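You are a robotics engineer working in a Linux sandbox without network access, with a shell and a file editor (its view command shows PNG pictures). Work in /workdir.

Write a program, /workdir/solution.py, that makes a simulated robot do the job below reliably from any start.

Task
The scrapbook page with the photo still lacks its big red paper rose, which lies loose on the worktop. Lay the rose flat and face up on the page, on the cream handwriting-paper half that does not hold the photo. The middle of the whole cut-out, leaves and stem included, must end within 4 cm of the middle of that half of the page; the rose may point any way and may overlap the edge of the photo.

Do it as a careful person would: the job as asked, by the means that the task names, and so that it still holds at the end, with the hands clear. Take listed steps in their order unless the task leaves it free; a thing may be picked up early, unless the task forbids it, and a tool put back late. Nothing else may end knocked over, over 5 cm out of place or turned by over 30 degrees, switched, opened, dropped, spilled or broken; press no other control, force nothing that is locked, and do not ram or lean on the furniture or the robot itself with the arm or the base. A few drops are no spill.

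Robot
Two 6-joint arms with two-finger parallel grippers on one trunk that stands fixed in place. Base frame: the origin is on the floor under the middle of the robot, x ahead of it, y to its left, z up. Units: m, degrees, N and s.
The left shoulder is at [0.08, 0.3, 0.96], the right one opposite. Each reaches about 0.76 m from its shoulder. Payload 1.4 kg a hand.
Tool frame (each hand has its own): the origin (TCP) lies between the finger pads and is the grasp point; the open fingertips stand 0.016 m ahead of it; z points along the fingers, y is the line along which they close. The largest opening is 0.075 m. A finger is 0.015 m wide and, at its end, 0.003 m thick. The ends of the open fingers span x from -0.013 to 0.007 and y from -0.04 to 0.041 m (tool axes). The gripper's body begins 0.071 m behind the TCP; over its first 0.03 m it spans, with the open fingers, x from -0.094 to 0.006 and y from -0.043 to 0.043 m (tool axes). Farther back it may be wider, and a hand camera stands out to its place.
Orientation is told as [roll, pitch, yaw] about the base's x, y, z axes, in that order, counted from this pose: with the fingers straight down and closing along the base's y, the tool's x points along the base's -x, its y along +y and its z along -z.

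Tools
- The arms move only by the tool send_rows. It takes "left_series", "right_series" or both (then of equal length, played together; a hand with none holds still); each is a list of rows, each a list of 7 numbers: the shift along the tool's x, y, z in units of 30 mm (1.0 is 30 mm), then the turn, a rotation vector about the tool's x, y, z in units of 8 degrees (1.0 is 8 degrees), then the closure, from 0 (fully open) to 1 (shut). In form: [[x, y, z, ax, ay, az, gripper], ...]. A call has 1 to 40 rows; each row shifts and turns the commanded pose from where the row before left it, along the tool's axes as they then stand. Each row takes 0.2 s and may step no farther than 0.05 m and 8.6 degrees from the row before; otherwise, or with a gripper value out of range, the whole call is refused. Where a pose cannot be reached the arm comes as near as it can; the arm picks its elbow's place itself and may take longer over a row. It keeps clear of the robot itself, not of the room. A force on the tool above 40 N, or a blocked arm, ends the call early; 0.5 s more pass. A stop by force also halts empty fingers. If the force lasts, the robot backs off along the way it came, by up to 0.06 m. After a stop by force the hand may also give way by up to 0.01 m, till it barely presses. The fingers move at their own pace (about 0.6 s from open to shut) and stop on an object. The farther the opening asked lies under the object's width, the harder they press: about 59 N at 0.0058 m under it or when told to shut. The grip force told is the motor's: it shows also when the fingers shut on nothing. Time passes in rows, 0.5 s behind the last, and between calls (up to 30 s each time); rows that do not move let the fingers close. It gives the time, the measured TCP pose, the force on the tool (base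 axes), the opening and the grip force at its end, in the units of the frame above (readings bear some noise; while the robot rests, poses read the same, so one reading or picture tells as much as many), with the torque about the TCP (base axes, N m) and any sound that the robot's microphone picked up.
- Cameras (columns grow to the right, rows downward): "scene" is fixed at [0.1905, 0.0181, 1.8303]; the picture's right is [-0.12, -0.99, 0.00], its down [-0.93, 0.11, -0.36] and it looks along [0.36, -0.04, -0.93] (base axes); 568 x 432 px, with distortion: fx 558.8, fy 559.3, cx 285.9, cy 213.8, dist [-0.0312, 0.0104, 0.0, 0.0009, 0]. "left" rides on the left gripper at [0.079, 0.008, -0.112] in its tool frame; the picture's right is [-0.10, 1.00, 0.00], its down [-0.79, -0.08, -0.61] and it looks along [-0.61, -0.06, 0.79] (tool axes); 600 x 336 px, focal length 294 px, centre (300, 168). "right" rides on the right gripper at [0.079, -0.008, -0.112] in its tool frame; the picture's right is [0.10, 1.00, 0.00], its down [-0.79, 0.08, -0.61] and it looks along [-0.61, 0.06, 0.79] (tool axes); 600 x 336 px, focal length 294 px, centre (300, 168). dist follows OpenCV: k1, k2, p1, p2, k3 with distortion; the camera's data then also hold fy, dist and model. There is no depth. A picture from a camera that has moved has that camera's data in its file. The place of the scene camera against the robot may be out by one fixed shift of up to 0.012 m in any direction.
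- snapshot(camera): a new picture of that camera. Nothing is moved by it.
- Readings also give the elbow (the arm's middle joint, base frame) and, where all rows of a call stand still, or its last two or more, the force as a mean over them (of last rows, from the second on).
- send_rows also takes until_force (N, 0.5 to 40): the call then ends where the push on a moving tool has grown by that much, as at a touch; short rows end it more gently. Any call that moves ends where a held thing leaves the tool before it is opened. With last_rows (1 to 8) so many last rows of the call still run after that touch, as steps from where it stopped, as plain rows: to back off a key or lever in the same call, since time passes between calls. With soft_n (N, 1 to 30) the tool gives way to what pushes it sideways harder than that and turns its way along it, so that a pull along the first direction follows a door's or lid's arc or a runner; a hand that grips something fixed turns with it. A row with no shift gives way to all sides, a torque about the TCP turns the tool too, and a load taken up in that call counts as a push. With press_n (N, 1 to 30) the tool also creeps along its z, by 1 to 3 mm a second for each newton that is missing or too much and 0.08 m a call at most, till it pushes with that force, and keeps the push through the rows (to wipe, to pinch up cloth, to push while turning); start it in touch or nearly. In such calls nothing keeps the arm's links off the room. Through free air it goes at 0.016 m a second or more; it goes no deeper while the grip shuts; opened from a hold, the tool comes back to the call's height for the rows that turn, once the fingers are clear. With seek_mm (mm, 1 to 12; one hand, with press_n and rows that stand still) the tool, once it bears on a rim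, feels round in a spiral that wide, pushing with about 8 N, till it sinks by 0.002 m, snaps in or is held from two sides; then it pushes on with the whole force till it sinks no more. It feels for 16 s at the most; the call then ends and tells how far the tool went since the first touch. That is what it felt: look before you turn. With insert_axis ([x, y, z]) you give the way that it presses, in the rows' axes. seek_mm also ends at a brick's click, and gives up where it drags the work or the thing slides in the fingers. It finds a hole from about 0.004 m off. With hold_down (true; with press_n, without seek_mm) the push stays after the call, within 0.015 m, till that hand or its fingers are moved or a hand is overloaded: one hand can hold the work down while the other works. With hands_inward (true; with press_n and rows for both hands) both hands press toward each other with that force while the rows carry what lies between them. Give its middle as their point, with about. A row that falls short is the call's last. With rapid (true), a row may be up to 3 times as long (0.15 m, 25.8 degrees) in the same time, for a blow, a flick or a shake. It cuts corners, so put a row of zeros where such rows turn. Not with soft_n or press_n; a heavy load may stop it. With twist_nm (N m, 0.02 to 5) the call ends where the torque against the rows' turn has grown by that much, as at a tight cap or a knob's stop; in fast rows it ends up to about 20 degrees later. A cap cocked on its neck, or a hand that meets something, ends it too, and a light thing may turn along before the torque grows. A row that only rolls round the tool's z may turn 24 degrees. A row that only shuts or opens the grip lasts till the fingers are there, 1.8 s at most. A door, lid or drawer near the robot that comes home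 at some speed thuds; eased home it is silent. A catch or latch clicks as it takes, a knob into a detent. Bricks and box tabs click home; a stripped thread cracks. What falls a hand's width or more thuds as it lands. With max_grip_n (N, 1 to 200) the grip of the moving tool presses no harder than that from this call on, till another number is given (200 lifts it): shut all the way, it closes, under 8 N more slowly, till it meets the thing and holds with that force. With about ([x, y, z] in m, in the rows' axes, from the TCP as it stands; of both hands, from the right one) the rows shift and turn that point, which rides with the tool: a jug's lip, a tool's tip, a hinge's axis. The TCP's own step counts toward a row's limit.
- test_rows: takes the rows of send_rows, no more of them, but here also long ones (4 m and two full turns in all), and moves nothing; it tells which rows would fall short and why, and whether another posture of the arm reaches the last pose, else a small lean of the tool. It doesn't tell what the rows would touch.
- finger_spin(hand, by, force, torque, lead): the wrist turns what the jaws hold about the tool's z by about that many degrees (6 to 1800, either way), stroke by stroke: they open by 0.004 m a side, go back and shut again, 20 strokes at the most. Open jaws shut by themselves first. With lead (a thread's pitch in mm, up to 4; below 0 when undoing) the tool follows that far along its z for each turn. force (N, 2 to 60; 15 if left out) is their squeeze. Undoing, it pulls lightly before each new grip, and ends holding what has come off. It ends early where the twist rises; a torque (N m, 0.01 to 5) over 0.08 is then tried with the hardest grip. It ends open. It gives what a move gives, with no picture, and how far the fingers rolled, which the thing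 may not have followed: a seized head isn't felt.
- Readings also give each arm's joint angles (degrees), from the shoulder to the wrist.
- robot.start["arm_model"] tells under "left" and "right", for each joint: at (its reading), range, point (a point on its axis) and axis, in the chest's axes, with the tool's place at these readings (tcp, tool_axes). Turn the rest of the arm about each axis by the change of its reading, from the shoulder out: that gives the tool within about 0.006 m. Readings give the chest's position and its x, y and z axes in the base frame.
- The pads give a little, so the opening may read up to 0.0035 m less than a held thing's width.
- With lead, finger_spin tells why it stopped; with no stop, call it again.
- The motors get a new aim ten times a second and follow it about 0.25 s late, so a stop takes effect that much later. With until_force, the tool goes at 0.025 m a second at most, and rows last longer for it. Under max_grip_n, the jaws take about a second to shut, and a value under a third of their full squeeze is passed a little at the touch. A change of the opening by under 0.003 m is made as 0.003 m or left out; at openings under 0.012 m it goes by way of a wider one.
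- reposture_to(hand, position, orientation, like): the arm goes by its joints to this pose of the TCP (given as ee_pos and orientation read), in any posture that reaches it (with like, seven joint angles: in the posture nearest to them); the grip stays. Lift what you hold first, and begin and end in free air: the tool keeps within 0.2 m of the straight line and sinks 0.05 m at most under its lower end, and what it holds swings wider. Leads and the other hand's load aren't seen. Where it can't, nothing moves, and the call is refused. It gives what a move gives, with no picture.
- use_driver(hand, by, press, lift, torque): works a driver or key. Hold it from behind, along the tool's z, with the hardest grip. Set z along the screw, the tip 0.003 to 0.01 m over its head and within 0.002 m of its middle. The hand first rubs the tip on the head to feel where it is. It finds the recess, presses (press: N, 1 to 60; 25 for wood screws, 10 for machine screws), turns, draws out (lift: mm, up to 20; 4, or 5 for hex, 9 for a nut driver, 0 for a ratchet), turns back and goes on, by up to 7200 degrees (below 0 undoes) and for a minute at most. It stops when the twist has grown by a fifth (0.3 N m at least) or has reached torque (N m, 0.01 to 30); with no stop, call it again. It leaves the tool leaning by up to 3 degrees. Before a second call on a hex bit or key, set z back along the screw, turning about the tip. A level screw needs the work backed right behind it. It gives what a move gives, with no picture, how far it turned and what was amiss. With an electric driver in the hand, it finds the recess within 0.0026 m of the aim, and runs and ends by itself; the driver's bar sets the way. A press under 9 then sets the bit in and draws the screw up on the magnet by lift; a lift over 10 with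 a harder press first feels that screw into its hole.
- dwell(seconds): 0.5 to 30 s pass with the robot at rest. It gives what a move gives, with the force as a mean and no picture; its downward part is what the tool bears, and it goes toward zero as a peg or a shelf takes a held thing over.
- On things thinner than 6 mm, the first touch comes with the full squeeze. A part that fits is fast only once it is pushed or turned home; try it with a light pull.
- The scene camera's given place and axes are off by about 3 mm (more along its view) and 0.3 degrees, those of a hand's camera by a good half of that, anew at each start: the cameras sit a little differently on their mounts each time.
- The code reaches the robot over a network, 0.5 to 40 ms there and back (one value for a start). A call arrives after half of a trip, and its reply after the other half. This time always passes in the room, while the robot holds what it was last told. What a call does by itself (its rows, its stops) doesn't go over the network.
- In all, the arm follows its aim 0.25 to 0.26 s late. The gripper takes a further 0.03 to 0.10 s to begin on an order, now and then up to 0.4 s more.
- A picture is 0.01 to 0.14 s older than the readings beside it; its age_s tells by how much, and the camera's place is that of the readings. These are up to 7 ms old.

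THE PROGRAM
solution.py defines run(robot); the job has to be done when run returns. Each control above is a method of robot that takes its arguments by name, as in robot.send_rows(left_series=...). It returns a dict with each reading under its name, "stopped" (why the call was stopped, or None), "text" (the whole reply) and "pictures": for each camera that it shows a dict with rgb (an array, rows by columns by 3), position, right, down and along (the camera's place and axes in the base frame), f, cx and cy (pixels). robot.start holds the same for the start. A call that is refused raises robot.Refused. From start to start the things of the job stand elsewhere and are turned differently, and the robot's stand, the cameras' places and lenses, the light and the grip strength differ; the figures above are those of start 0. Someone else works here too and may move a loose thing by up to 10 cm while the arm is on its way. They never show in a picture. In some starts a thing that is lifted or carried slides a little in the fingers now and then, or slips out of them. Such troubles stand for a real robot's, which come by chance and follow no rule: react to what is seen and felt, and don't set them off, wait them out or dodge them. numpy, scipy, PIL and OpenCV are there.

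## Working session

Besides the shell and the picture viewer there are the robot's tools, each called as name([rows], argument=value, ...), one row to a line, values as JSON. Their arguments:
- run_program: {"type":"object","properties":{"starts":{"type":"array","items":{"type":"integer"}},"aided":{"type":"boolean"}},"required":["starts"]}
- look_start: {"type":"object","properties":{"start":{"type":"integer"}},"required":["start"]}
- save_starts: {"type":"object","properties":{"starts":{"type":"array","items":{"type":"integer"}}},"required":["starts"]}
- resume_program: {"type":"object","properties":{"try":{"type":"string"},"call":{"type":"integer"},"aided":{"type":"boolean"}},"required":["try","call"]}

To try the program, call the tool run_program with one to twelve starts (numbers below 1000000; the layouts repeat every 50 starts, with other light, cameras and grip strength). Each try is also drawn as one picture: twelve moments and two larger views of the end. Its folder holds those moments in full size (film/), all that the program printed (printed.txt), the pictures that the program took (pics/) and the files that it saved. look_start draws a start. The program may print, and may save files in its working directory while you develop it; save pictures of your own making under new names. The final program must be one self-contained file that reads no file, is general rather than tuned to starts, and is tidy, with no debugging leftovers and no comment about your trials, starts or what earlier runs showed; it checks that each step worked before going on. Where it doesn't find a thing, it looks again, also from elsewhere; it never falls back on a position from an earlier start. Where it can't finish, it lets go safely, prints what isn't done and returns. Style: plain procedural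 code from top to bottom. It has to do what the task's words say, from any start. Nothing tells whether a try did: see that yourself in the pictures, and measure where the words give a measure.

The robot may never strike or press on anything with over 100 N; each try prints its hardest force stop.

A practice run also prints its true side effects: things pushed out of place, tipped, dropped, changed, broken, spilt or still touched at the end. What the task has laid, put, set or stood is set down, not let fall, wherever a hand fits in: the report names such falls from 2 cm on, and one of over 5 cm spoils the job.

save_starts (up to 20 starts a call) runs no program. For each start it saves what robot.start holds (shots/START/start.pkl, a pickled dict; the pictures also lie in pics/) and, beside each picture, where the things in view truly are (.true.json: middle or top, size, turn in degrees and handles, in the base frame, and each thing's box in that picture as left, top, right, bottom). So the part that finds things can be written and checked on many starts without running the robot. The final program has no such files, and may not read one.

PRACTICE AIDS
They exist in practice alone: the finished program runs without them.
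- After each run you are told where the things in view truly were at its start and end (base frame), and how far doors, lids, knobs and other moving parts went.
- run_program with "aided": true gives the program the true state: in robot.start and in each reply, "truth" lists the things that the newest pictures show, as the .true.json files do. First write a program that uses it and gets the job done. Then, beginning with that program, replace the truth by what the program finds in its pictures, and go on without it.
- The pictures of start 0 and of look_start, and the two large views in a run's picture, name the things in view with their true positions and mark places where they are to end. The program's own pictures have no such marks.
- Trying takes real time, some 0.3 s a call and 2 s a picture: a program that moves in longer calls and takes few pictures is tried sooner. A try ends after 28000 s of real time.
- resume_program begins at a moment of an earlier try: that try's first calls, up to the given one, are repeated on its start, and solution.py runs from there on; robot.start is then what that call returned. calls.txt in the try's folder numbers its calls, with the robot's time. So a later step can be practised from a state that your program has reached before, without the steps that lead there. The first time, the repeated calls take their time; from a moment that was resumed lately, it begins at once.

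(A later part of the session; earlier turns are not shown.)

```bash
cd /workdir; cat dev/build.sh; cat dev/p1_head.py dev/p0_dev.py dev/p3_motion.py dev/p4_plan.py
```

```text
cd /workdir; cat dev/p1_head.py dev/p0_dev.py dev/p2_vision.py dev/p3_motion.py dev/p4_plan.py dev/p5_job.py ${1:+dev/$1} > solution.py; python3 -m py_compile solution.py && echo built
"""Lay the paper rose on the free half of the scrapbook page.

The rose is a card on foam pads, so the fingertips can pinch it where its edges are parallel. It is laid on the page by
its stem. Where the stem is out of reach or points the wrong way, the rose is first turned round over the worktop.
Poses are 4x4 matrices in the base frame; lengths are in metres, angles in degrees.
"""
import itertools
from collections import namedtuple

import cv2
import numpy as np
from scipy.spatial.transform import Rotation

WORKTOP = 0.90      # nominal height; the hand camera and the fingertips find the true one before each grip
CARD = 0.004        # height of the rose's face over what it lies on

# The rose's shape in mm, about the middle of the cut-out, with the bloom toward +y.
ROSE_OUTLINE = """
    35,129 39,121 46,115 49,106 46,96 39,87 35,80 46,77 50,79 59,79 67,73 70,65 80,67 89,65 95,60 87,53 79,46 82,42
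    78,31 57,22 48,13 42,15 41,8 17,4 14,-11 13,-26 6,-36 2,-33 7,-22 8,-11 3,-1 -1,-3 -5,-10 -1,-22 -4,-29 -8,-27
    -8,-20 -10,-15 -18,-35 -23,-44 -24,-51 -16,-45 -8,-44 -6,-48 -13,-51 -23,-59 -28,-70 -23,-75 -20,-87 -30,-87
    -29,-103 -25,-127 -29,-130 -32,-128 -37,-106 -39,-91 -44,-83 -46,-92 -55,-100 -60,-100 -66,-110 -76,-98 -80,-86
    -77,-75 -69,-69 -61,-67 -71,-63 -80,-65 -85,-70 -95,-68 -89,-58 -71,-43 -69,-51 -70,-59 -59,-62 -61,-51 -57,-40
    -40,-30 -39,-42 -40,-54 -52,-66 -46,-70 -35,-68 -33,-55 -31,-40 -37,-22 -49,-22 -59,-24 -61,-32 -72,-38 -76,-26
    -76,-14 -68,-4 -51,0 -50,-3 -53,-8 -44,-11 -49,-2 -56,7 -67,4 -77,7 -83,17 -81,29 -72,40 -59,45 -47,45 -39,41
    -39,38 -25,47 -23,41 -16,52 -16,65 -11,76 1,73 5,77 14,82 13,94 16,108 24,118 32,124"""
ROSE_HOLES = ("-25,28 -21,19 -31,14 -39,4 -40,-6 -44,5 -32,17", "-20,0 -17,-6 -27,-10 -33,-15 -33,-13",
              "-29,-23 -19,-19 -27,-34")
ROSE_WHITES = ("64,43 79,45 82,42 78,31 57,23 64,36", "56,58 68,65 72,64 61,59", "-55,11 -47,18 -44,4 -40,-8 -43,-10",
               "-14,12 -4,12 -10,4 -11,-4 -15,-6")
ROSE_BLOOM = """15,81 35,78 47,74 53,66 55,54 63,44 64,36 57,25 47,14 41,18 40,9 16,5 1,13 -13,13 -25,34 -15,52 -1,64
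    3,74"""
DARK, CREAM, RED, LEAF, GREY = (40, 38, 36), (232, 220, 196), (215, 55, 80), (128, 110, 86), (160, 158, 156)
CANVAS = 360        # a model is a square RGBA picture of that many mm, one pixel each
CANVAS_TO_PLANE = np.array([[0.001, 0, -0.0005 * (CANVAS - 1)], [0, 0.001, -0.0005 * (CANVAS - 1)], [0, 0, 1]])
LIKE_ENOUGH, SURELY_LIKE = 0.42, 0.60

# Places with parallel edges to hold the rose by: x and y (mm), the way the fingers point, the card's width there and
# the opening to come down with (mm), the squeeze (N), and the price of using the place in a plan.
Grip = namedtuple("Grip", "x y heading width opening force price")
GRIPS = {
    "stem": Grip(-31.2, -115, 100.5, 7, 28, 20, 1.0),
    "stem from above": Grip(-31.7, -112, 280.5, 7, 26, 20, 1.5),
    "left leaves": Grip(-67.5, -76, 38, 53, 70, 15, 2.0),
    "top leaf": Grip(31, 102, 230, 30, 46, 15, 2.0),
    "thorn from its tip": Grip(-9, -48.3, 195, 5, 18, 15, 5.0),
    "thorn from its root": Grip(-12, -49.2, 16, 5, 18, 15, 5.0),
}
RETRY_SHIFTS = (0, 0.0025, -0.0025)     # along the fingers, for repeated tries at one grip
MIDDLE = np.array([-0.003, 0.004, 0])   # between the middle of the rose's outline and that of its area
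PAGE_SIZE = 0.304
FREE_HALF = np.array([-PAGE_SIZE / 4, 0, 0])    # middle of the half without the photo, in the page's frame
CLOSE_ENOUGH = 0.025
CARRY_HEIGHT, TURN_HEIGHT, HOVER_HEIGHT = 0.022, 0.015, 0.016
TOUCH = 0.007       # aimed that far into the worktop, the soft arm rests its fingertips on it with a few newtons
MOST_MOVES = 15

# The robot.
LEAN = 40           # of the fingers from the vertical: gives reach, and keeps the hand camera off the worktop
FINGERTIP = np.array([0.007, 0, 0.0167])
FULL_OPENING = 0.075
FINGER_HULL = [(x, y, z) for xs, ys, z in (((0.008, -0.006), (-0.002, 0.005), 0.019), ((0.008, -0.05), (-0.002, 0.028), -0.07))
               for x in xs for y in ys]
FINGERS_DOWN = np.diag([-1.0, 1.0, -1.0, 1.0])
SIDE = {"left": 1, "right": -1}
SHOULDER = {hand: np.array([0.06, 0.3 * side, 0.96]) for hand, side in SIDE.items()}
UPPER_ARM, FOREARM, WRIST_LINK = 0.264, 0.2523, 0.0737
WRIST_IN_TOOL = np.array([-0.0415, 0, -0.167, 1])
LOG=[]
def NOTE(*a): LOG.append(tuple(np.round(a,2).tolist()))
def SAY(*a):
    with open('log.txt','a') as f: print(*[np.round(x,1) if isinstance(x,(np.ndarray,float,np.floating)) else x for x in a],file=f)
def TRUTH(bot):
    t=[x for x in bot['reading'].get('truth',[]) if x['name']=='paper rose']
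    return ' '.join(f"T{x['centre']} {x['yaw']} tilt {x.get('tilt')}" for x in t)+f" t={bot['reading'].get('clock')}"


# ---------------------------------------------------------------- moving

def measured(bot, hand):
    pose = shift(*bot["reading"][hand + "_ee_pos"])
    pose[:3, :3] = Rotation.from_euler("xyz", bot["reading"][hand + "_orientation"], degrees=True).as_matrix()
    return pose @ FINGERS_DOWN


def tool_over(spot):
    """The tool's pose with its fingertips on this spot, leaning along the spot's x."""
    return spot @ turn(0, -LEAN, 0) @ FINGERS_DOWN @ shift(*-FINGERTIP)


def spot_of(tool):
    return tool @ np.linalg.inv(tool_over(np.eye(4)))


def grip_spot(name):
    """Where the fingertips stand for a grip, in the rose's frame."""
    return flat_pose(GRIPS[name].x / 1000, GRIPS[name].y / 1000, -CARD, GRIPS[name].heading)


def rotation_vector(pose):
    return Rotation.from_matrix(pose[:3, :3]).as_rotvec(degrees=True)


def line(start, end, step=0.03, twist=6):
    """Poses on the straight way from start to end, a row apart."""
    way, spin = end[:3, 3] - start[:3, 3], rotation_vector(np.linalg.inv(start) @ end)
    count = int(max(np.linalg.norm(way) / step, np.linalg.norm(spin) / twist)) + 1
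    return [shift(*way * part) @ start @ turn(*spin * part) for part in np.arange(1, count + 1) / count]


def within_reach(hand, tool):
    """The pose, drawn toward the shoulder as far as is needed to reach it."""
    inward = (SHOULDER[hand] - tool[:3, 3]) * [1, 1, 0]
    tries = np.array([shift(*inward * part) @ tool for part in np.arange(0, 0.15, 0.002)])
    return tries[np.argmax(np.minimum(reach_margin(hand, tries), 0.003))]


def follow(bot, hand, poses, **options):
    """Move the tool through these poses. Gives False if the move was stopped or fell short."""
    rows = []
    for wanted in poses:
        for pose in line(bot["aim"][hand], within_reach(hand, wanted), 0.045, 8):
            step = np.linalg.inv(bot["aim"][hand]) @ pose
            rows.append([*(step[:3, 3] / 0.03).tolist(), *(rotation_vector(step) / 8).tolist(), bot["closure"][hand]])
            bot["aim"][hand] = pose
    for first in range(0, len(rows), 40):
        bot["reading"] = bot["robot"].send_rows(**{hand + "_series": rows[first:first + 40]}, **options)
        if bot["reading"]["stopped"] or "out of reach" in bot["reading"]["text"]:
            print("A move ended early:", bot["reading"]["stopped"] or "out of reach")
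            SAY("!!! stopped", bot["reading"]["stopped"], [l for l in bot["reading"]["text"].split("\n") if "out of reach" in l], bot["reading"][hand + "_joint angles"], len(rows))  # DEV
            bot["aim"][hand] = measured(bot, hand)
            return False
    return True


def move(bot, hand, pose, step=0.03):
    return follow(bot, hand, line(bot["aim"][hand], pose, step))


def set_opening(bot, hand, opening, **options):
    bot["closure"][hand] = 1 - opening / FULL_OPENING
    follow(bot, hand, [bot["aim"][hand]] * 3, **options)
    return bot["reading"][hand + "_width"]


def look(bot, camera):
    reply = bot["robot"].snapshot(camera=camera)
    bot["reading"]["truth"] = reply.get("truth", [])  # DEV
    view = take_view(reply["pictures"][camera])
    if camera in SIDE:
        hide_fingers(view, measured(bot, camera), bot["reading"][camera + "_width"])
    return view


def reach_margin(hand, tools):
    """How far each of these tool poses lies within the arm's reach and joint ranges (a degree counts as 2 mm)."""
    wrist = (tools @ WRIST_IN_TOOL)[..., :3] - SHOULDER[hand]
    radius = np.hypot(wrist[..., 0], wrist[..., 1])
    out = wrist * [1, 1, 0] / radius[..., None]
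    across = np.cross([0, 0, 1], out)
    pitch = np.pi - np.arctan2((tools[..., :3, 2] * out).sum(-1), -tools[..., 2, 2])
    roll = np.arctan2((tools[..., :3, 0] * across).sum(-1), (tools[..., :3, 1] * across).sum(-1))
    ahead, above = radius - 0.02 - WRIST_LINK * np.sin(pitch), wrist[..., 2] - WRIST_LINK * np.cos(pitch)
    stretch = np.hypot(ahead, above)
    bend = np.arccos(np.clip((stretch ** 2 - UPPER_ARM ** 2 - FOREARM ** 2) / (2 * UPPER_ARM * FOREARM), -1, 1))
    shoulder = np.arctan2(ahead, above) - np.arctan2(FOREARM * np.sin(bend), UPPER_ARM + FOREARM * np.cos(bend))
    elbow = np.degrees(bend) + 13.8
    wrist_bend = np.degrees(pitch - shoulder) - elbow
    spare = np.minimum.reduce([88 - np.abs(wrist_bend), 118 - np.abs(np.degrees(roll)), 160 - elbow])
    return np.minimum(UPPER_ARM + FOREARM - stretch, 0.002 * spare)


# ---------------------------------------------------------------- planning

def goal_of(page):
    return page @ shift(*FREE_HALF)


def strain(hand, spots):
    """The price of holding the rose at each of these spots: it rises steeply toward the end of the reach."""
    margin = reach_margin(hand, spots @ tool_over(shift(0, 0, CARRY_HEIGHT)))
    return np.where(margin > -0.035, 3 * np.exp(-margin / 0.012), np.inf)


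def plan_move(rose, page, failures):
    """The first of the cheapest series of moves that ends with the rose on the goal: hand, grip and target.

    The rose may be put down on the bare worktop beside the page, or, held by its stem, on or short of the goal. The
    fingers stay behind the line of the page's near edge, where the worktop is sure to be.
    """
    goal = goal_of(page)[:3, 3]
    toward = (SHOULDER["right"] - goal) * [1, 1, 0]
    places = [(goal + short * toward / np.linalg.norm(toward), (short / 0.015) ** 2 if short < 0.02 else np.inf, True)
              for short in (0, 0.008, 0.016, 0.04, 0.07)]
    places += [((page @ shift(x, y, 0))[:3, 3], np.inf, False)
               for x in (0.31, 0.35, 0.39) for y in (-0.09, -0.06, -0.03, 0, 0.04)]
    yaws = np.arange(0, 360, 5)
    targets = np.array([flat_pose(*place[:2], place[2] + CARD, yaw) @ shift(*-MIDDLE)
                        for place, _, _ in places for yaw in yaws])
    to_finish = np.repeat([price for _, price, _ in places], len(yaws))
    on_page = np.repeat([flag for _, _, flag in places], len(yaws))
    strains = {}
    for hand, name in itertools.product(SIDE, GRIPS):
        spots = targets @ grip_spot(name)
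        barred = (on_page & (name != "stem")) | (spots[:, 0, 3] < page[0, 3] - PAGE_SIZE / 2)
        strains[hand, name] = np.where(barred, np.inf, strain(hand, spots))
    prices = {name: grip.price + failures[name] for name, grip in GRIPS.items()}
    for _ in range(3):
        for (hand, name), hold in strains.items():
            to_finish = np.minimum(to_finish, hold + prices[name] + np.min(hold + to_finish))
    totals = {(hand, name): strain(hand, rose @ grip_spot(name)) + prices[name] + hold + to_finish
              for (hand, name), hold in strains.items()}
    hand, name = min(totals, key=lambda key: totals[key].min())
    choice = totals[hand, name].argmin()
    return (hand, name, targets[choice], on_page[choice]) if np.isfinite(totals[hand, name][choice]) else None
```

```bash
cd /workdir; cat dev/p5_job.py
```

```text
# ---------------------------------------------------------------- looking

def park(bot, hand, far=False):
    """Lift the hand straight up and take it out of the scene camera's way."""
    aim = bot["aim"][hand]
    move(bot, hand, shift(0, 0, max(0, WORKTOP + 0.07 - aim[2, 3])) @ aim, 0.02)
    x, y, heading = (0.2, 0.66, 70) if far else (0.36, 0.52, 30)
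    move(bot, hand, tool_over(flat_pose(x, y * SIDE[hand], WORKTOP + 0.1, heading * SIDE[hand])), 0.04)


def view_from_over_worktop(bot, hand):
    """A hand camera's view of its side of the worktop, and the place in the middle of that view."""
    spot = flat_pose(0.36, 0.25 * SIDE[hand], WORKTOP + 0.13, -15 * SIDE[hand])
    move(bot, hand, tool_over(spot @ turn(0, 25, 0)), 0.04)
    view = look(bot, hand)
    park(bot, hand)
    return view, spot @ shift(0.2, 0, -0.13)


def survey(bot):
    """The poses of the rose and the page, each None if no camera finds it."""
    found = {"rose": None, "page": None}
    for attempt, camera in enumerate(("scene", "scene", "right", "left")):
        LOG.clear()  # DEV
        if attempt == 1:
            for hand in SIDE:
                park(bot, hand, far=True)
        view, middle = (look(bot, camera), None) if camera == "scene" else view_from_over_worktop(bot, camera)
        for name, height in (("rose", WORKTOP + CARD), ("page", WORKTOP)):
            if found[name] is None:
                pose = (find_from_above(view, bot[name], height) if camera == "scene"
                        else find_from_hand(view, bot[name], middle, 0.25, 180))
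                if pose is not None:
                    found[name] = flat_pose(pose[0, 3], pose[1, 3], height, yaw_of(pose))
                    if name == "rose":
                        hide_rose(view, pose)
        SAY("survey", camera, *[None if p is None else np.r_[p[:2, 3] * 1000, yaw_of(p)] for p in found.values()], LOG, TRUTH(bot))  # DEV
        if all(pose is not None for pose in found.values()):
            break
    return found["rose"], found["page"]


def hide_rose(view, rose):
    outline = corners(ROSE_OUTLINE) / 1000 @ np.eye(2, 3)
    cv2.fillPoly(view["usable"], [np.int32(pixels_of(view, rose, outline))], 0)


# ---------------------------------------------------------------- handling the rose

def offset(bot, hand, spot):
    """Where the fingertips are, in the frame of a spot."""
    return (np.linalg.inv(spot) @ spot_of(measured(bot, hand)))[:3, 3]


def hover_pose(hand, spot):
    """The tool's pose just over a spot, leaning a little more where that is needed to reach it; else None."""
    for extra in (0, 2, 4, 6):
        tool = tool_over(spot @ shift(0, 0, HOVER_HEIGHT) @ turn(0, -extra, 0))
        if reach_margin(hand, tool) > 0.004:
            return tool
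    return None


def approach(bot, hand, rose, place):
    """Come down to just over a place on the rose, following the rose till it lies still. Gives its pose, or None."""
    behind = max(0, -np.linalg.inv(place)[0, 3])
    high_view = shift(-behind - 0.03, 0, 0.06)
    low_view = shift(*max(0, behind - 0.05) * np.array([-1, 0, 0.2]))
    low = False
    for _ in range(8):
        tool = hover_pose(hand, rose @ place @ low_view) if low else tool_over(rose @ place @ high_view)
        if tool is None:
            return None
        move(bot, hand, tool, 0.015 if low else 0.035)
        LOG.clear()  # DEV
        seen = find_from_hand(look(bot, hand), bot["rose"], rose)
        if seen is None: SAY("   not seen", low, LOG, TRUTH(bot))  # DEV
        if seen is None and not low:
            return None
        change = np.inf if seen is None else np.linalg.norm(((seen - rose) @ place)[:3, 3])
        if seen is not None: SAY("   low" if low else "   high", "chg", change * 1000, "tip", offset(bot, hand, seen @ place) * 1000, "tilt", rotation_vector(seen @ turn(0, 0, -yaw_of(seen)))[:2], LOG, TRUTH(bot))  # DEV
        if low and change < 0.006:
            tool = hover_pose(hand, seen @ place)
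            return seen if tool is not None and move(bot, hand, tool, 0.015) else None
        rose, low = rose if seen is None else seen, change < 0.035
    return None


def lower(bot, hand, spot, leeway):
    """Lower the fingertips onto a spot in small steps, till they sink no more. Gives their height over it.

    A stall more than leeway above the spot may be the joints' friction, so it has to last longer to count.
    """
    heights = [np.inf, np.inf]
    trace = []  # DEV
    for _ in range(30):
        x, y, z = offset(bot, hand, spot)
        lag = z - (np.linalg.inv(spot) @ spot_of(bot["aim"][hand]))[2, 3]
        trace.append(np.round(np.r_[x, y, z, lag] * 1000, 1).tolist())  # DEV
        if z < -2 * leeway or (heights[-2] - z < 0.0018 and lag > (TOUCH if z < leeway else 2.3 * TOUCH)):
            break
        heights.append(z)
        steer = 0.5 if z > leeway + CARD else 0
        step = spot[:3, :3] @ [-steer * x, -steer * y, -0.004 if z > 0.008 else -0.0025]
        if not move(bot, hand, shift(*step) @ bot["aim"][hand]):
            break
    SAY("   land", trace[0], "..", *trace[-4:], bot["reading"][hand + "_ft_force"])  # DEV
    return offset(bot, hand, spot)[2]


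def holds(bot, hand, name):
    """Whether the fingers are shut on something as wide as the card is at this grip."""
    width = 1000 * bot["reading"][hand + "_width"]
    return bot["closure"][hand] == 1 and max(2, GRIPS[name].width - 6) < width < GRIPS[name].width + 4


def take_hold(bot, hand, name, rose, tries):
    """Pinch the rose at one of the grips. Gives its pose as the hand's camera sees it, or None if it isn't held."""
    bot["closure"][hand] = 1 - GRIPS[name].opening / 1000 / FULL_OPENING
    place = grip_spot(name) @ shift(RETRY_SHIFTS[tries % len(RETRY_SHIFTS)], 0, 0)
    rose = approach(bot, hand, rose, place)
    if rose is None or lower(bot, hand, rose @ place, 0.0015) > CARD:
        return None
    set_opening(bot, hand, 0, max_grip_n=GRIPS[name].force)
    SAY("   closed", bot["reading"][hand + "_width"] * 1000, offset(bot, hand, rose @ grip_spot(name)) * 1000)  # DEV
    return rose if holds(bot, hand, name) else None


def bearing(hand, pose):
    x, y, _ = pose[:3, 3] - SHOULDER[hand]
    return np.degrees(np.arctan2(y, x))


def slanted(hand, spot, slant):
    """A level spot as the arm's readings have it: they are off by a slant that turns with the arm's bearing."""
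    return turned_about(spot[:3, 3], turn(*turn(0, 0, bearing(hand, spot))[:3, :3] @ slant)) @ spot


def bring(bot, hand, name, rose, target, onto_page):
    """Lift the held rose and carry it to just over the target. Gives whether it is still held there."""
    tips = spot_of(measured(bot, hand))
    level, place = flat_pose(*tips[:3, 3], yaw_of(tips)), grip_spot(name)
    slant = rotation_vector(turn(0, 0, -bearing(hand, level)) @ rose @ turn(0, 0, bearing(hand, level) - yaw_of(rose)))
    against_droop = turn(0, -1.5 * np.sign(np.linalg.inv(place)[0, 3]), 0)
    lift = shift(0, 0, CARRY_HEIGHT if name == "stem" else TURN_HEIGHT) @ against_droop
    lift = lift @ np.linalg.inv(slanted(hand, level, slant)) @ tips
    if not move(bot, hand, tool_over(slanted(hand, level, slant) @ lift), 0.008) or not holds(bot, hand, name):
        return False
    SAY("   lifted", offset(bot, hand, level) * 1000)  # DEV

    start = level @ np.linalg.inv(place)
    way, swing = (target - start)[:3, 3] * [1, 1, 0], yaw_of(target @ place) - yaw_of(level)
    parts = np.linspace(0, 1, int(max(np.linalg.norm(way) / 0.015, abs(swing) / 3.5)) + 3)[1:]
    spots = [shift(*way * (1 - (1 - part) ** 1.5)) @ start @ turn(0, 0, swing * part) @ place for part in parts]
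    if not follow(bot, hand, [tool_over(slanted(hand, spot, slant) @ lift) for spot in spots]):
        return False
    SAY("   brought", TRUTH(bot), bot["reading"][hand + "_width"] * 1000, offset(bot, hand, spots[-1]) * 1000, bot["reading"][hand + "_ft_force"])  # DEV

    if onto_page and holds(bot, hand, name):
        LOG.clear()  # DEV
        height = WORKTOP + CARD + offset(bot, hand, spots[-1])[2]
        seen = find_from_above(look(bot, "scene"), bot["rose"], height, target)
        if seen is not None:
            x, y, _, _ = (target - seen) @ [*MIDDLE, 1]
            SAY("   over goal", np.r_[x, y] * 1000, wrap(yaw_of(seen) - yaw_of(target)), LOG, TRUTH(bot))  # DEV
            move(bot, hand, shift(x, y, 0) @ bot["aim"][hand], 0.012)
    return holds(bot, hand, name)


def let_go(bot, hand, name):
    """Set down what is held, open the fingers a little and take the hand away."""
    if holds(bot, hand, name):
        tips = spot_of(measured(bot, hand))
        lower(bot, hand, flat_pose(*tips[:2, 3], WORKTOP, yaw_of(tips)), 0.005)
        move(bot, hand, shift(0, 0, 0.7 * TOUCH) @ bot["aim"][hand])
    if bot["closure"][hand] == 1:
        set_opening(bot, hand, GRIPS[name].opening / 1000, max_grip_n=200)
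    park(bot, hand)


# ---------------------------------------------------------------- the job

def run(robot):
    bot = {"robot": robot, "reading": robot.start, "closure": dict.fromkeys(SIDE, 0.0),
           "rose": rose_model(), "page": page_model()}
    bot["aim"] = {hand: measured(bot, hand) for hand in SIDE}
    for hand in SIDE:
        park(bot, hand)

    failures = dict.fromkeys(GRIPS, 0)
    for moves in range(MOST_MOVES + 1):
        rose, page = survey(bot)
        if rose is None or page is None:
            print("Not done: no camera finds the", "rose." if rose is None else "page.")
            return
        miss = gap(rose @ shift(*MIDDLE), goal_of(page))
        if miss < CLOSE_ENOUGH:
            SAY("DONE", miss * 1000, "moves", moves)  # DEV
            print(f"Done: the rose lies {1000 * miss:.0f} mm from the middle of the page's free half.")
            return
        plan = plan_move(rose, page, failures)
        if plan is None or moves == MOST_MOVES:
            print(f"Not done: the rose is {1000 * miss:.0f} mm from its place, and no hand gets it there.")
            return

        hand, name, target, onto_page = plan
        SAY("DO", hand, name, "heading", yaw_of(rose @ grip_spot(name)), "to", target[:2, 3] * 1000, yaw_of(target), onto_page)  # DEV
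        rose = take_hold(bot, hand, name, rose, failures[name])
        if rose is None or not bring(bot, hand, name, rose, target, onto_page):
            print(f"The {hand} hand missed or lost the rose at its {name}; looking again.")
            SAY("   FAILED", bot["reading"][hand + "_width"] * 1000, TRUTH(bot))  # DEV
            failures[name] += 1
        let_go(bot, hand, name)
```

```bash
cd /workdir; cat dev/p2_vision.py; ls dev runs | head -120
```

```text
# ---------------------------------------------------------------- poses

def shift(x, y, z):
    pose = np.eye(4)
    pose[:3, 3] = x, y, z
    return pose


def turn(x, y, z):
    """The turn by this rotation vector."""
    pose = np.eye(4)
    pose[:3, :3] = cv2.Rodrigues(np.radians([x, y, z], dtype=float))[0]
    return pose


def flat_pose(x, y, z, yaw):
    return shift(x, y, z) @ turn(0, 0, yaw)


def yaw_of(pose):
    return np.degrees(np.arctan2(pose[1, 0], pose[0, 0]))


def wrap(angle):
    return (angle + 180) % 360 - 180


def turned_about(point, rotation):
    return shift(*point) @ rotation @ shift(*-np.asarray(point))


def gap(a, b):
    """The level distance between two poses."""
    return np.linalg.norm(a[:2, 3] - b[:2, 3])


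# ---------------------------------------------------------------- models of the rose and the page

def corners(text):
    return np.array([pair.split(",") for pair in text.split()], float)


def box(left, right, low, high):
    return np.array([[left, low], [right, low], [right, high], [left, high]], float)


def region(*polygons):
    """A mask of these polygons at four pixels a mm."""
    mask = np.zeros((4 * CANVAS, 4 * CANVAS), np.uint8)
    cv2.fillPoly(mask, [np.int32(4 * p + 2 * CANVAS) for p in polygons], 1)
    return mask


def paint(layers):
    canvas = np.zeros((4 * CANVAS, 4 * CANVAS, 4), np.float32)
    for mask, colour in layers:
        canvas[mask > 0] = (*colour, 1)
    return cv2.resize(canvas, (CANVAS, CANVAS), interpolation=cv2.INTER_AREA)


def rose_model():
    card = region(corners(ROSE_OUTLINE), *map(corners, ROSE_HOLES))
    inside_border = cv2.distanceTransform(card, cv2.DIST_L2, 5) > 7
    return paint([(card, CREAM), (inside_border, LEAF), (region(*map(corners, ROSE_WHITES)), CREAM),
                  (region(corners(ROSE_BLOOM)), RED)])


def page_model():
    """The page as one reads it: chalkboard at +y, the photo at +x, the handwriting paper at -x."""
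    repeats = np.arange(-168, 160, 63)
    blocks = [box(max(x, -152), min(x + 28, 152), 31, 76) for x in repeats]
    stripes = [box(x + d, x + d + 6, 31, 76) for x in repeats[:-1] for d in (36, 49)]
    flowers = cv2.ellipse2Poly((34, -64), (34, 26), 0, 0, 360, 20)
    return paint([(region(box(-152, 152, -151, 151)), DARK), (region(box(-152, 152, -129, 79)), CREAM),
                  (region(box(-152, -22, 90, 144), box(-14, 152, 102, 151)), (90, 86, 82)),
                  (region(*blocks), RED), (region(*stripes), (110, 70, 70)),
                  (region(box(-16, 104, -130, 37)), GREY), (region(box(-9, 92, -122, 27)), DARK),
                  (region(box(-9, 66, -52, 11)), (195, 185, 175)), (region(flowers), (130, 55, 48))])


# ---------------------------------------------------------------- finding a model in a picture

def take_view(picture):
    """A picture without distortion, with its lens matrix, its camera's pose and a mask of the usable pixels."""
    lens = np.array([[picture["f"], 0, picture["cx"] - 0.5],
                     [0, picture.get("fy", picture["f"]), picture["cy"] - 0.5], [0, 0, 1]])
    rgb = np.asarray(picture["rgb"], np.float32)
    usable = np.ones(rgb.shape[:2], np.float32)
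    if picture.get("dist") is not None:
        rgb, usable = (cv2.undistort(image, lens, np.asarray(picture["dist"], float)) for image in (rgb, usable))
    camera = shift(*picture["position"])
    camera[:3, :3] = Rotation.from_matrix(np.array([picture[axis] for axis in ("right", "down", "along")]).T).as_matrix()
    return {"rgb": rgb, "lens": lens, "camera": camera, "usable": np.float32(usable > 0.99)}


def pixels_of(view, pose, points):
    """Where points given in the frame of a pose show in the view."""
    seen = (view["lens"] @ (np.linalg.inv(view["camera"]) @ pose)[:3]) @ np.c_[points, np.ones(len(points))].T
    return np.float32(seen[:2] / np.maximum(seen[2], 0.005)).T


def hide_fingers(view, tool, opening):
    for side in (-1, 1):
        finger = np.array([[x, side * (opening / 2 + y), z] for x, y, z in FINGER_HULL])
        cv2.fillConvexPoly(view["usable"], cv2.convexHull(np.int32(pixels_of(view, tool, finger))), 0)
    view["usable"][int(0.75 * len(view["usable"])):] = 0


def plane_to_pixels(view, pose):
    return view["lens"] @ (np.linalg.inv(view["camera"]) @ pose)[:3, [0, 1, 3]]


def blur(image, sigma, weight=None):
    if weight is None:
        return cv2.GaussianBlur(image, (0, 0), sigma)
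    return blur(image * weight[..., None], sigma) / (blur(weight, sigma)[..., None] + 1e-4)


def features(rgb, usable, sigma):
    """Local contrast in brightness and in redness, freed of the strength and colour of the light."""
    channels = np.dstack([rgb[..., 1], rgb[..., 0] - rgb[..., 1]])
    band = (blur(channels, sigma, usable) - blur(channels, 3 * sigma, usable)) * usable[..., None]
    return band / np.sqrt(blur(band * band, 3 * sigma) + np.float32([6, 12]) ** 2)


def sample(image, pixels):
    return cv2.remap(image, pixels[:, None], None, cv2.INTER_LINEAR)[:, 0]


def candidates(view, model, planes, span, twist, sigma):
    """The four likeliest poses of the model on any of the planes, within span and twist of the plane's origin."""
    cell = 0.004
    size = int(CANVAS * 0.001 / cell)
    wide = size + 2 * int(span / cell)
    grid = np.array([[cell, 0, -cell * (wide - 1) / 2], [0, cell, -cell * (wide - 1) / 2], [0, 0, 1]])
    small = cv2.resize(model, (size, size), interpolation=cv2.INTER_AREA)
    patterns = [features(small[..., :3] + (1 - small[..., 3:]) * np.float32(ground), np.ones((size, size), np.float32),
                         sigma) * blur(small[..., 3], 1)[..., None] for ground in (DARK, CREAM)]
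    found = []
    for plane in planes:
        to_pixels = plane_to_pixels(view, plane) @ grid
        top, usable = (cv2.warpPerspective(image, to_pixels, (wide, wide), flags=cv2.WARP_INVERSE_MAP | cv2.INTER_LINEAR)
                       for image in (blur(view["rgb"], 0.8), view["usable"]))
        ahead = np.tensordot(to_pixels[2, 1::-1], np.indices((wide, wide)), 1) + to_pixels[2, 2] > 0
        top = features(top, np.float32((usable > 0.99) & ahead), sigma)
        for yaw in range(-twist, twist + 1, 4):
            spin = cv2.getRotationMatrix2D(((size - 1) / 2,) * 2, -float(yaw), 1)
            for pattern in patterns:
                scores = cv2.matchTemplate(top, cv2.warpAffine(pattern, spin, (size, size)), cv2.TM_CCORR)
                _, score, _, place = cv2.minMaxLoc(scores)
                x, y = (np.array(place) - (wide - size) / 2) * cell
                found.append((score, plane @ flat_pose(x, y, 0, yaw)))
    chosen = []
    for _, pose in sorted(found, key=lambda entry: -entry[0]):
        if len(chosen) < 4 and all(gap(pose, other) > 0.012 or abs(wrap(yaw_of(pose) - yaw_of(other))) > 6
                                   for other in chosen):
            chosen.append(pose)
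    return chosen


def draw(view, model, pose):
    """The view as it would be with the model at this pose, on the blurred surroundings."""
    high, wide = view["usable"].shape
    double = np.array([[2, 0, 0.5], [0, 2, 0.5], [0, 0, 1]])
    layer = cv2.warpPerspective(model, double @ plane_to_pixels(view, pose) @ CANVAS_TO_PLANE, (2 * wide, 2 * high))
    layer = cv2.resize(layer, (wide, high), interpolation=cv2.INTER_AREA)
    around = view["usable"] * (cv2.dilate(layer[..., 3], np.ones((3, 3))) < 0.02)
    return layer[..., :3] + (1 - layer[..., 3:]) * blur(view["rgb"], 6, around)


def likeness_of(a, b):
    return float((a * b).sum() / np.sqrt((a * a).sum() * (b * b).sum() + 1e-6))


def nudged(pose, step):
    """The pose after a small step: three shifts in mm and three turns in half degrees, in its own axes."""
    return pose @ shift(*step[:3] * 0.001) @ turn(*step[3:] * 0.5)


def fit(view, model, pose, sigmas, keep_level):
    """Refine a pose from coarse to fine. Gives it with the likeness (up to 1) and the share of the model in view."""
    rows, columns = np.nonzero(cv2.dilate(model[..., 3], np.ones((9, 9)))[::2, ::2] > 0.5)
    points = np.c_[2 * columns, 2 * rows, np.ones(len(rows))] @ CANVAS_TO_PLANE.T * [1, 1, 0]
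    points = points[::1 + len(points) // 9000]
    free = np.eye(6)[[0, 1, 5]] if keep_level else np.eye(6)
    usable = cv2.erode(view["usable"], np.ones((3, 3)))
    for sigma in sigmas:
        actual = features(view["rgb"], view["usable"], sigma)
        drawn = features(draw(view, model, pose), view["usable"], sigma)
        pixels = pixels_of(view, pose, points)
        wanted, in_view = sample(drawn, pixels), sample(usable, pixels)
        gradient = np.dstack([sample(np.gradient(drawn, axis=axis), pixels) for axis in (1, 0)])
        flows = np.array([pixels_of(view, nudged(pose, 0.1 * step), points) - pixels for step in free]) / 0.1
        for _ in range(8):
            pixels = pixels_of(view, pose, points)
            weight = np.minimum(in_view, sample(usable, pixels))[:, None]
            seen = sample(actual, pixels)
            slopes = (np.einsum("nca,kna->knc", gradient, flows) * weight).reshape(len(free), -1).astype(float)
            step = np.linalg.solve(slopes @ slopes.T + 0.3 * np.eye(len(free)), slopes @ (-seen * weight).ravel()
                                   + slopes @ (wanted * weight).ravel() * likeness_of(seen * weight, wanted * weight))
            pose = nudged(pose, 1.4 * step @ free / max(1, np.abs(step).max() / 6))
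    return pose, likeness_of(seen * weight, wanted * weight), float(weight.mean())


def best_fit(view, model, poses, sigmas, keep_level):
    """The first of the poses that fits well, else the one that fits best; None if none is like the model."""
    best, best_likeness = None, LIKE_ENOUGH
    for guess in poses:
        pose, likeness, share = fit(view, model, guess, sigmas, keep_level)
        NOTE(likeness, share)  # DEV
        if likeness > best_likeness and share > 0.3:
            best, best_likeness = pose, likeness
        if best_likeness > SURELY_LIKE:
            break
    return best


def find_from_above(view, model, height, near=None):
    """The model's pose on a level plane in the scene camera's view, anywhere before the robot or near a pose."""
    if near is None:
        poses = candidates(view, model, [shift(0.55, -0.1, height)], 0.5, 180, 0.6)
    else:
        plane = flat_pose(near[0, 3], near[1, 3], height, yaw_of(near))
        poses = candidates(view, model, [plane], 0.13, 20, 0.6)
    return best_fit(view, model, poses, (2, 1.2, 0.8), True)


def find_from_hand(view, model, near, span=0.13, twist=12):
    """The model's full pose in a hand camera's view, which may look some degrees higher or lower than it is told."""
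    eye, across = view["camera"][:3, 3], view["camera"][:3, 0]
    planes = [turned_about(eye, turn(*across * error)) @ near for error in (0, -2, 2, -4.5, 4.5)]
    return best_fit(view, model, [near] + candidates(view, model, planes, span, twist, 1.0), (5, 3, 2, 1.3, 1.3), False)
dev:
al.py
avg.py
build.sh
ex1.py
ex2.py
ex3.py
ex4.py
ex5.py
ex6.py
ex7.py
kin.py
lib.py
mont.py
mv.py
ov.py
ov0.png
ov1.png
p0_dev.py
p1_head.py
p2_vision.py
p3_motion.py
p4_plan.py
p5_job.py
page_avg.png
poly.py
reach.py
rects.pkl
rose_avg.png
rose_sharp.png
show.sh
syn.pkl
t_c2.py
t_cand.py
t_clear.py
t_cover.py
t_foot.py
t_hand.py
t_park.py
t_plan.py
t_reach.py
t_scene.py
t_search.py
t_syn.py
t_syn2.py
v.png

runs:
002_start1
004_start16
005_start16
006_start24
006_start27
006_start9
007_start23
007_start24
007_start33
008_start24
008_start27
008_start35
008_start8
009_start25
010_start25
011_start0
011_start14
011_start18
011_start5
012_start18
012_start24
012_start32
013_start26
013_start33
013_start36
014_start0
014_start1
014_start2
014_start22
015_start1
015_start2
015_start22
016_start2
016_start22
017_start1
017_start2
017_start22
018_start1
018_start2
018_start22
019_start1
019_start2
019_start22
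020_start10
020_start16
020_start19
020_start22
020_start28
020_start3
020_start31
020_start37
```

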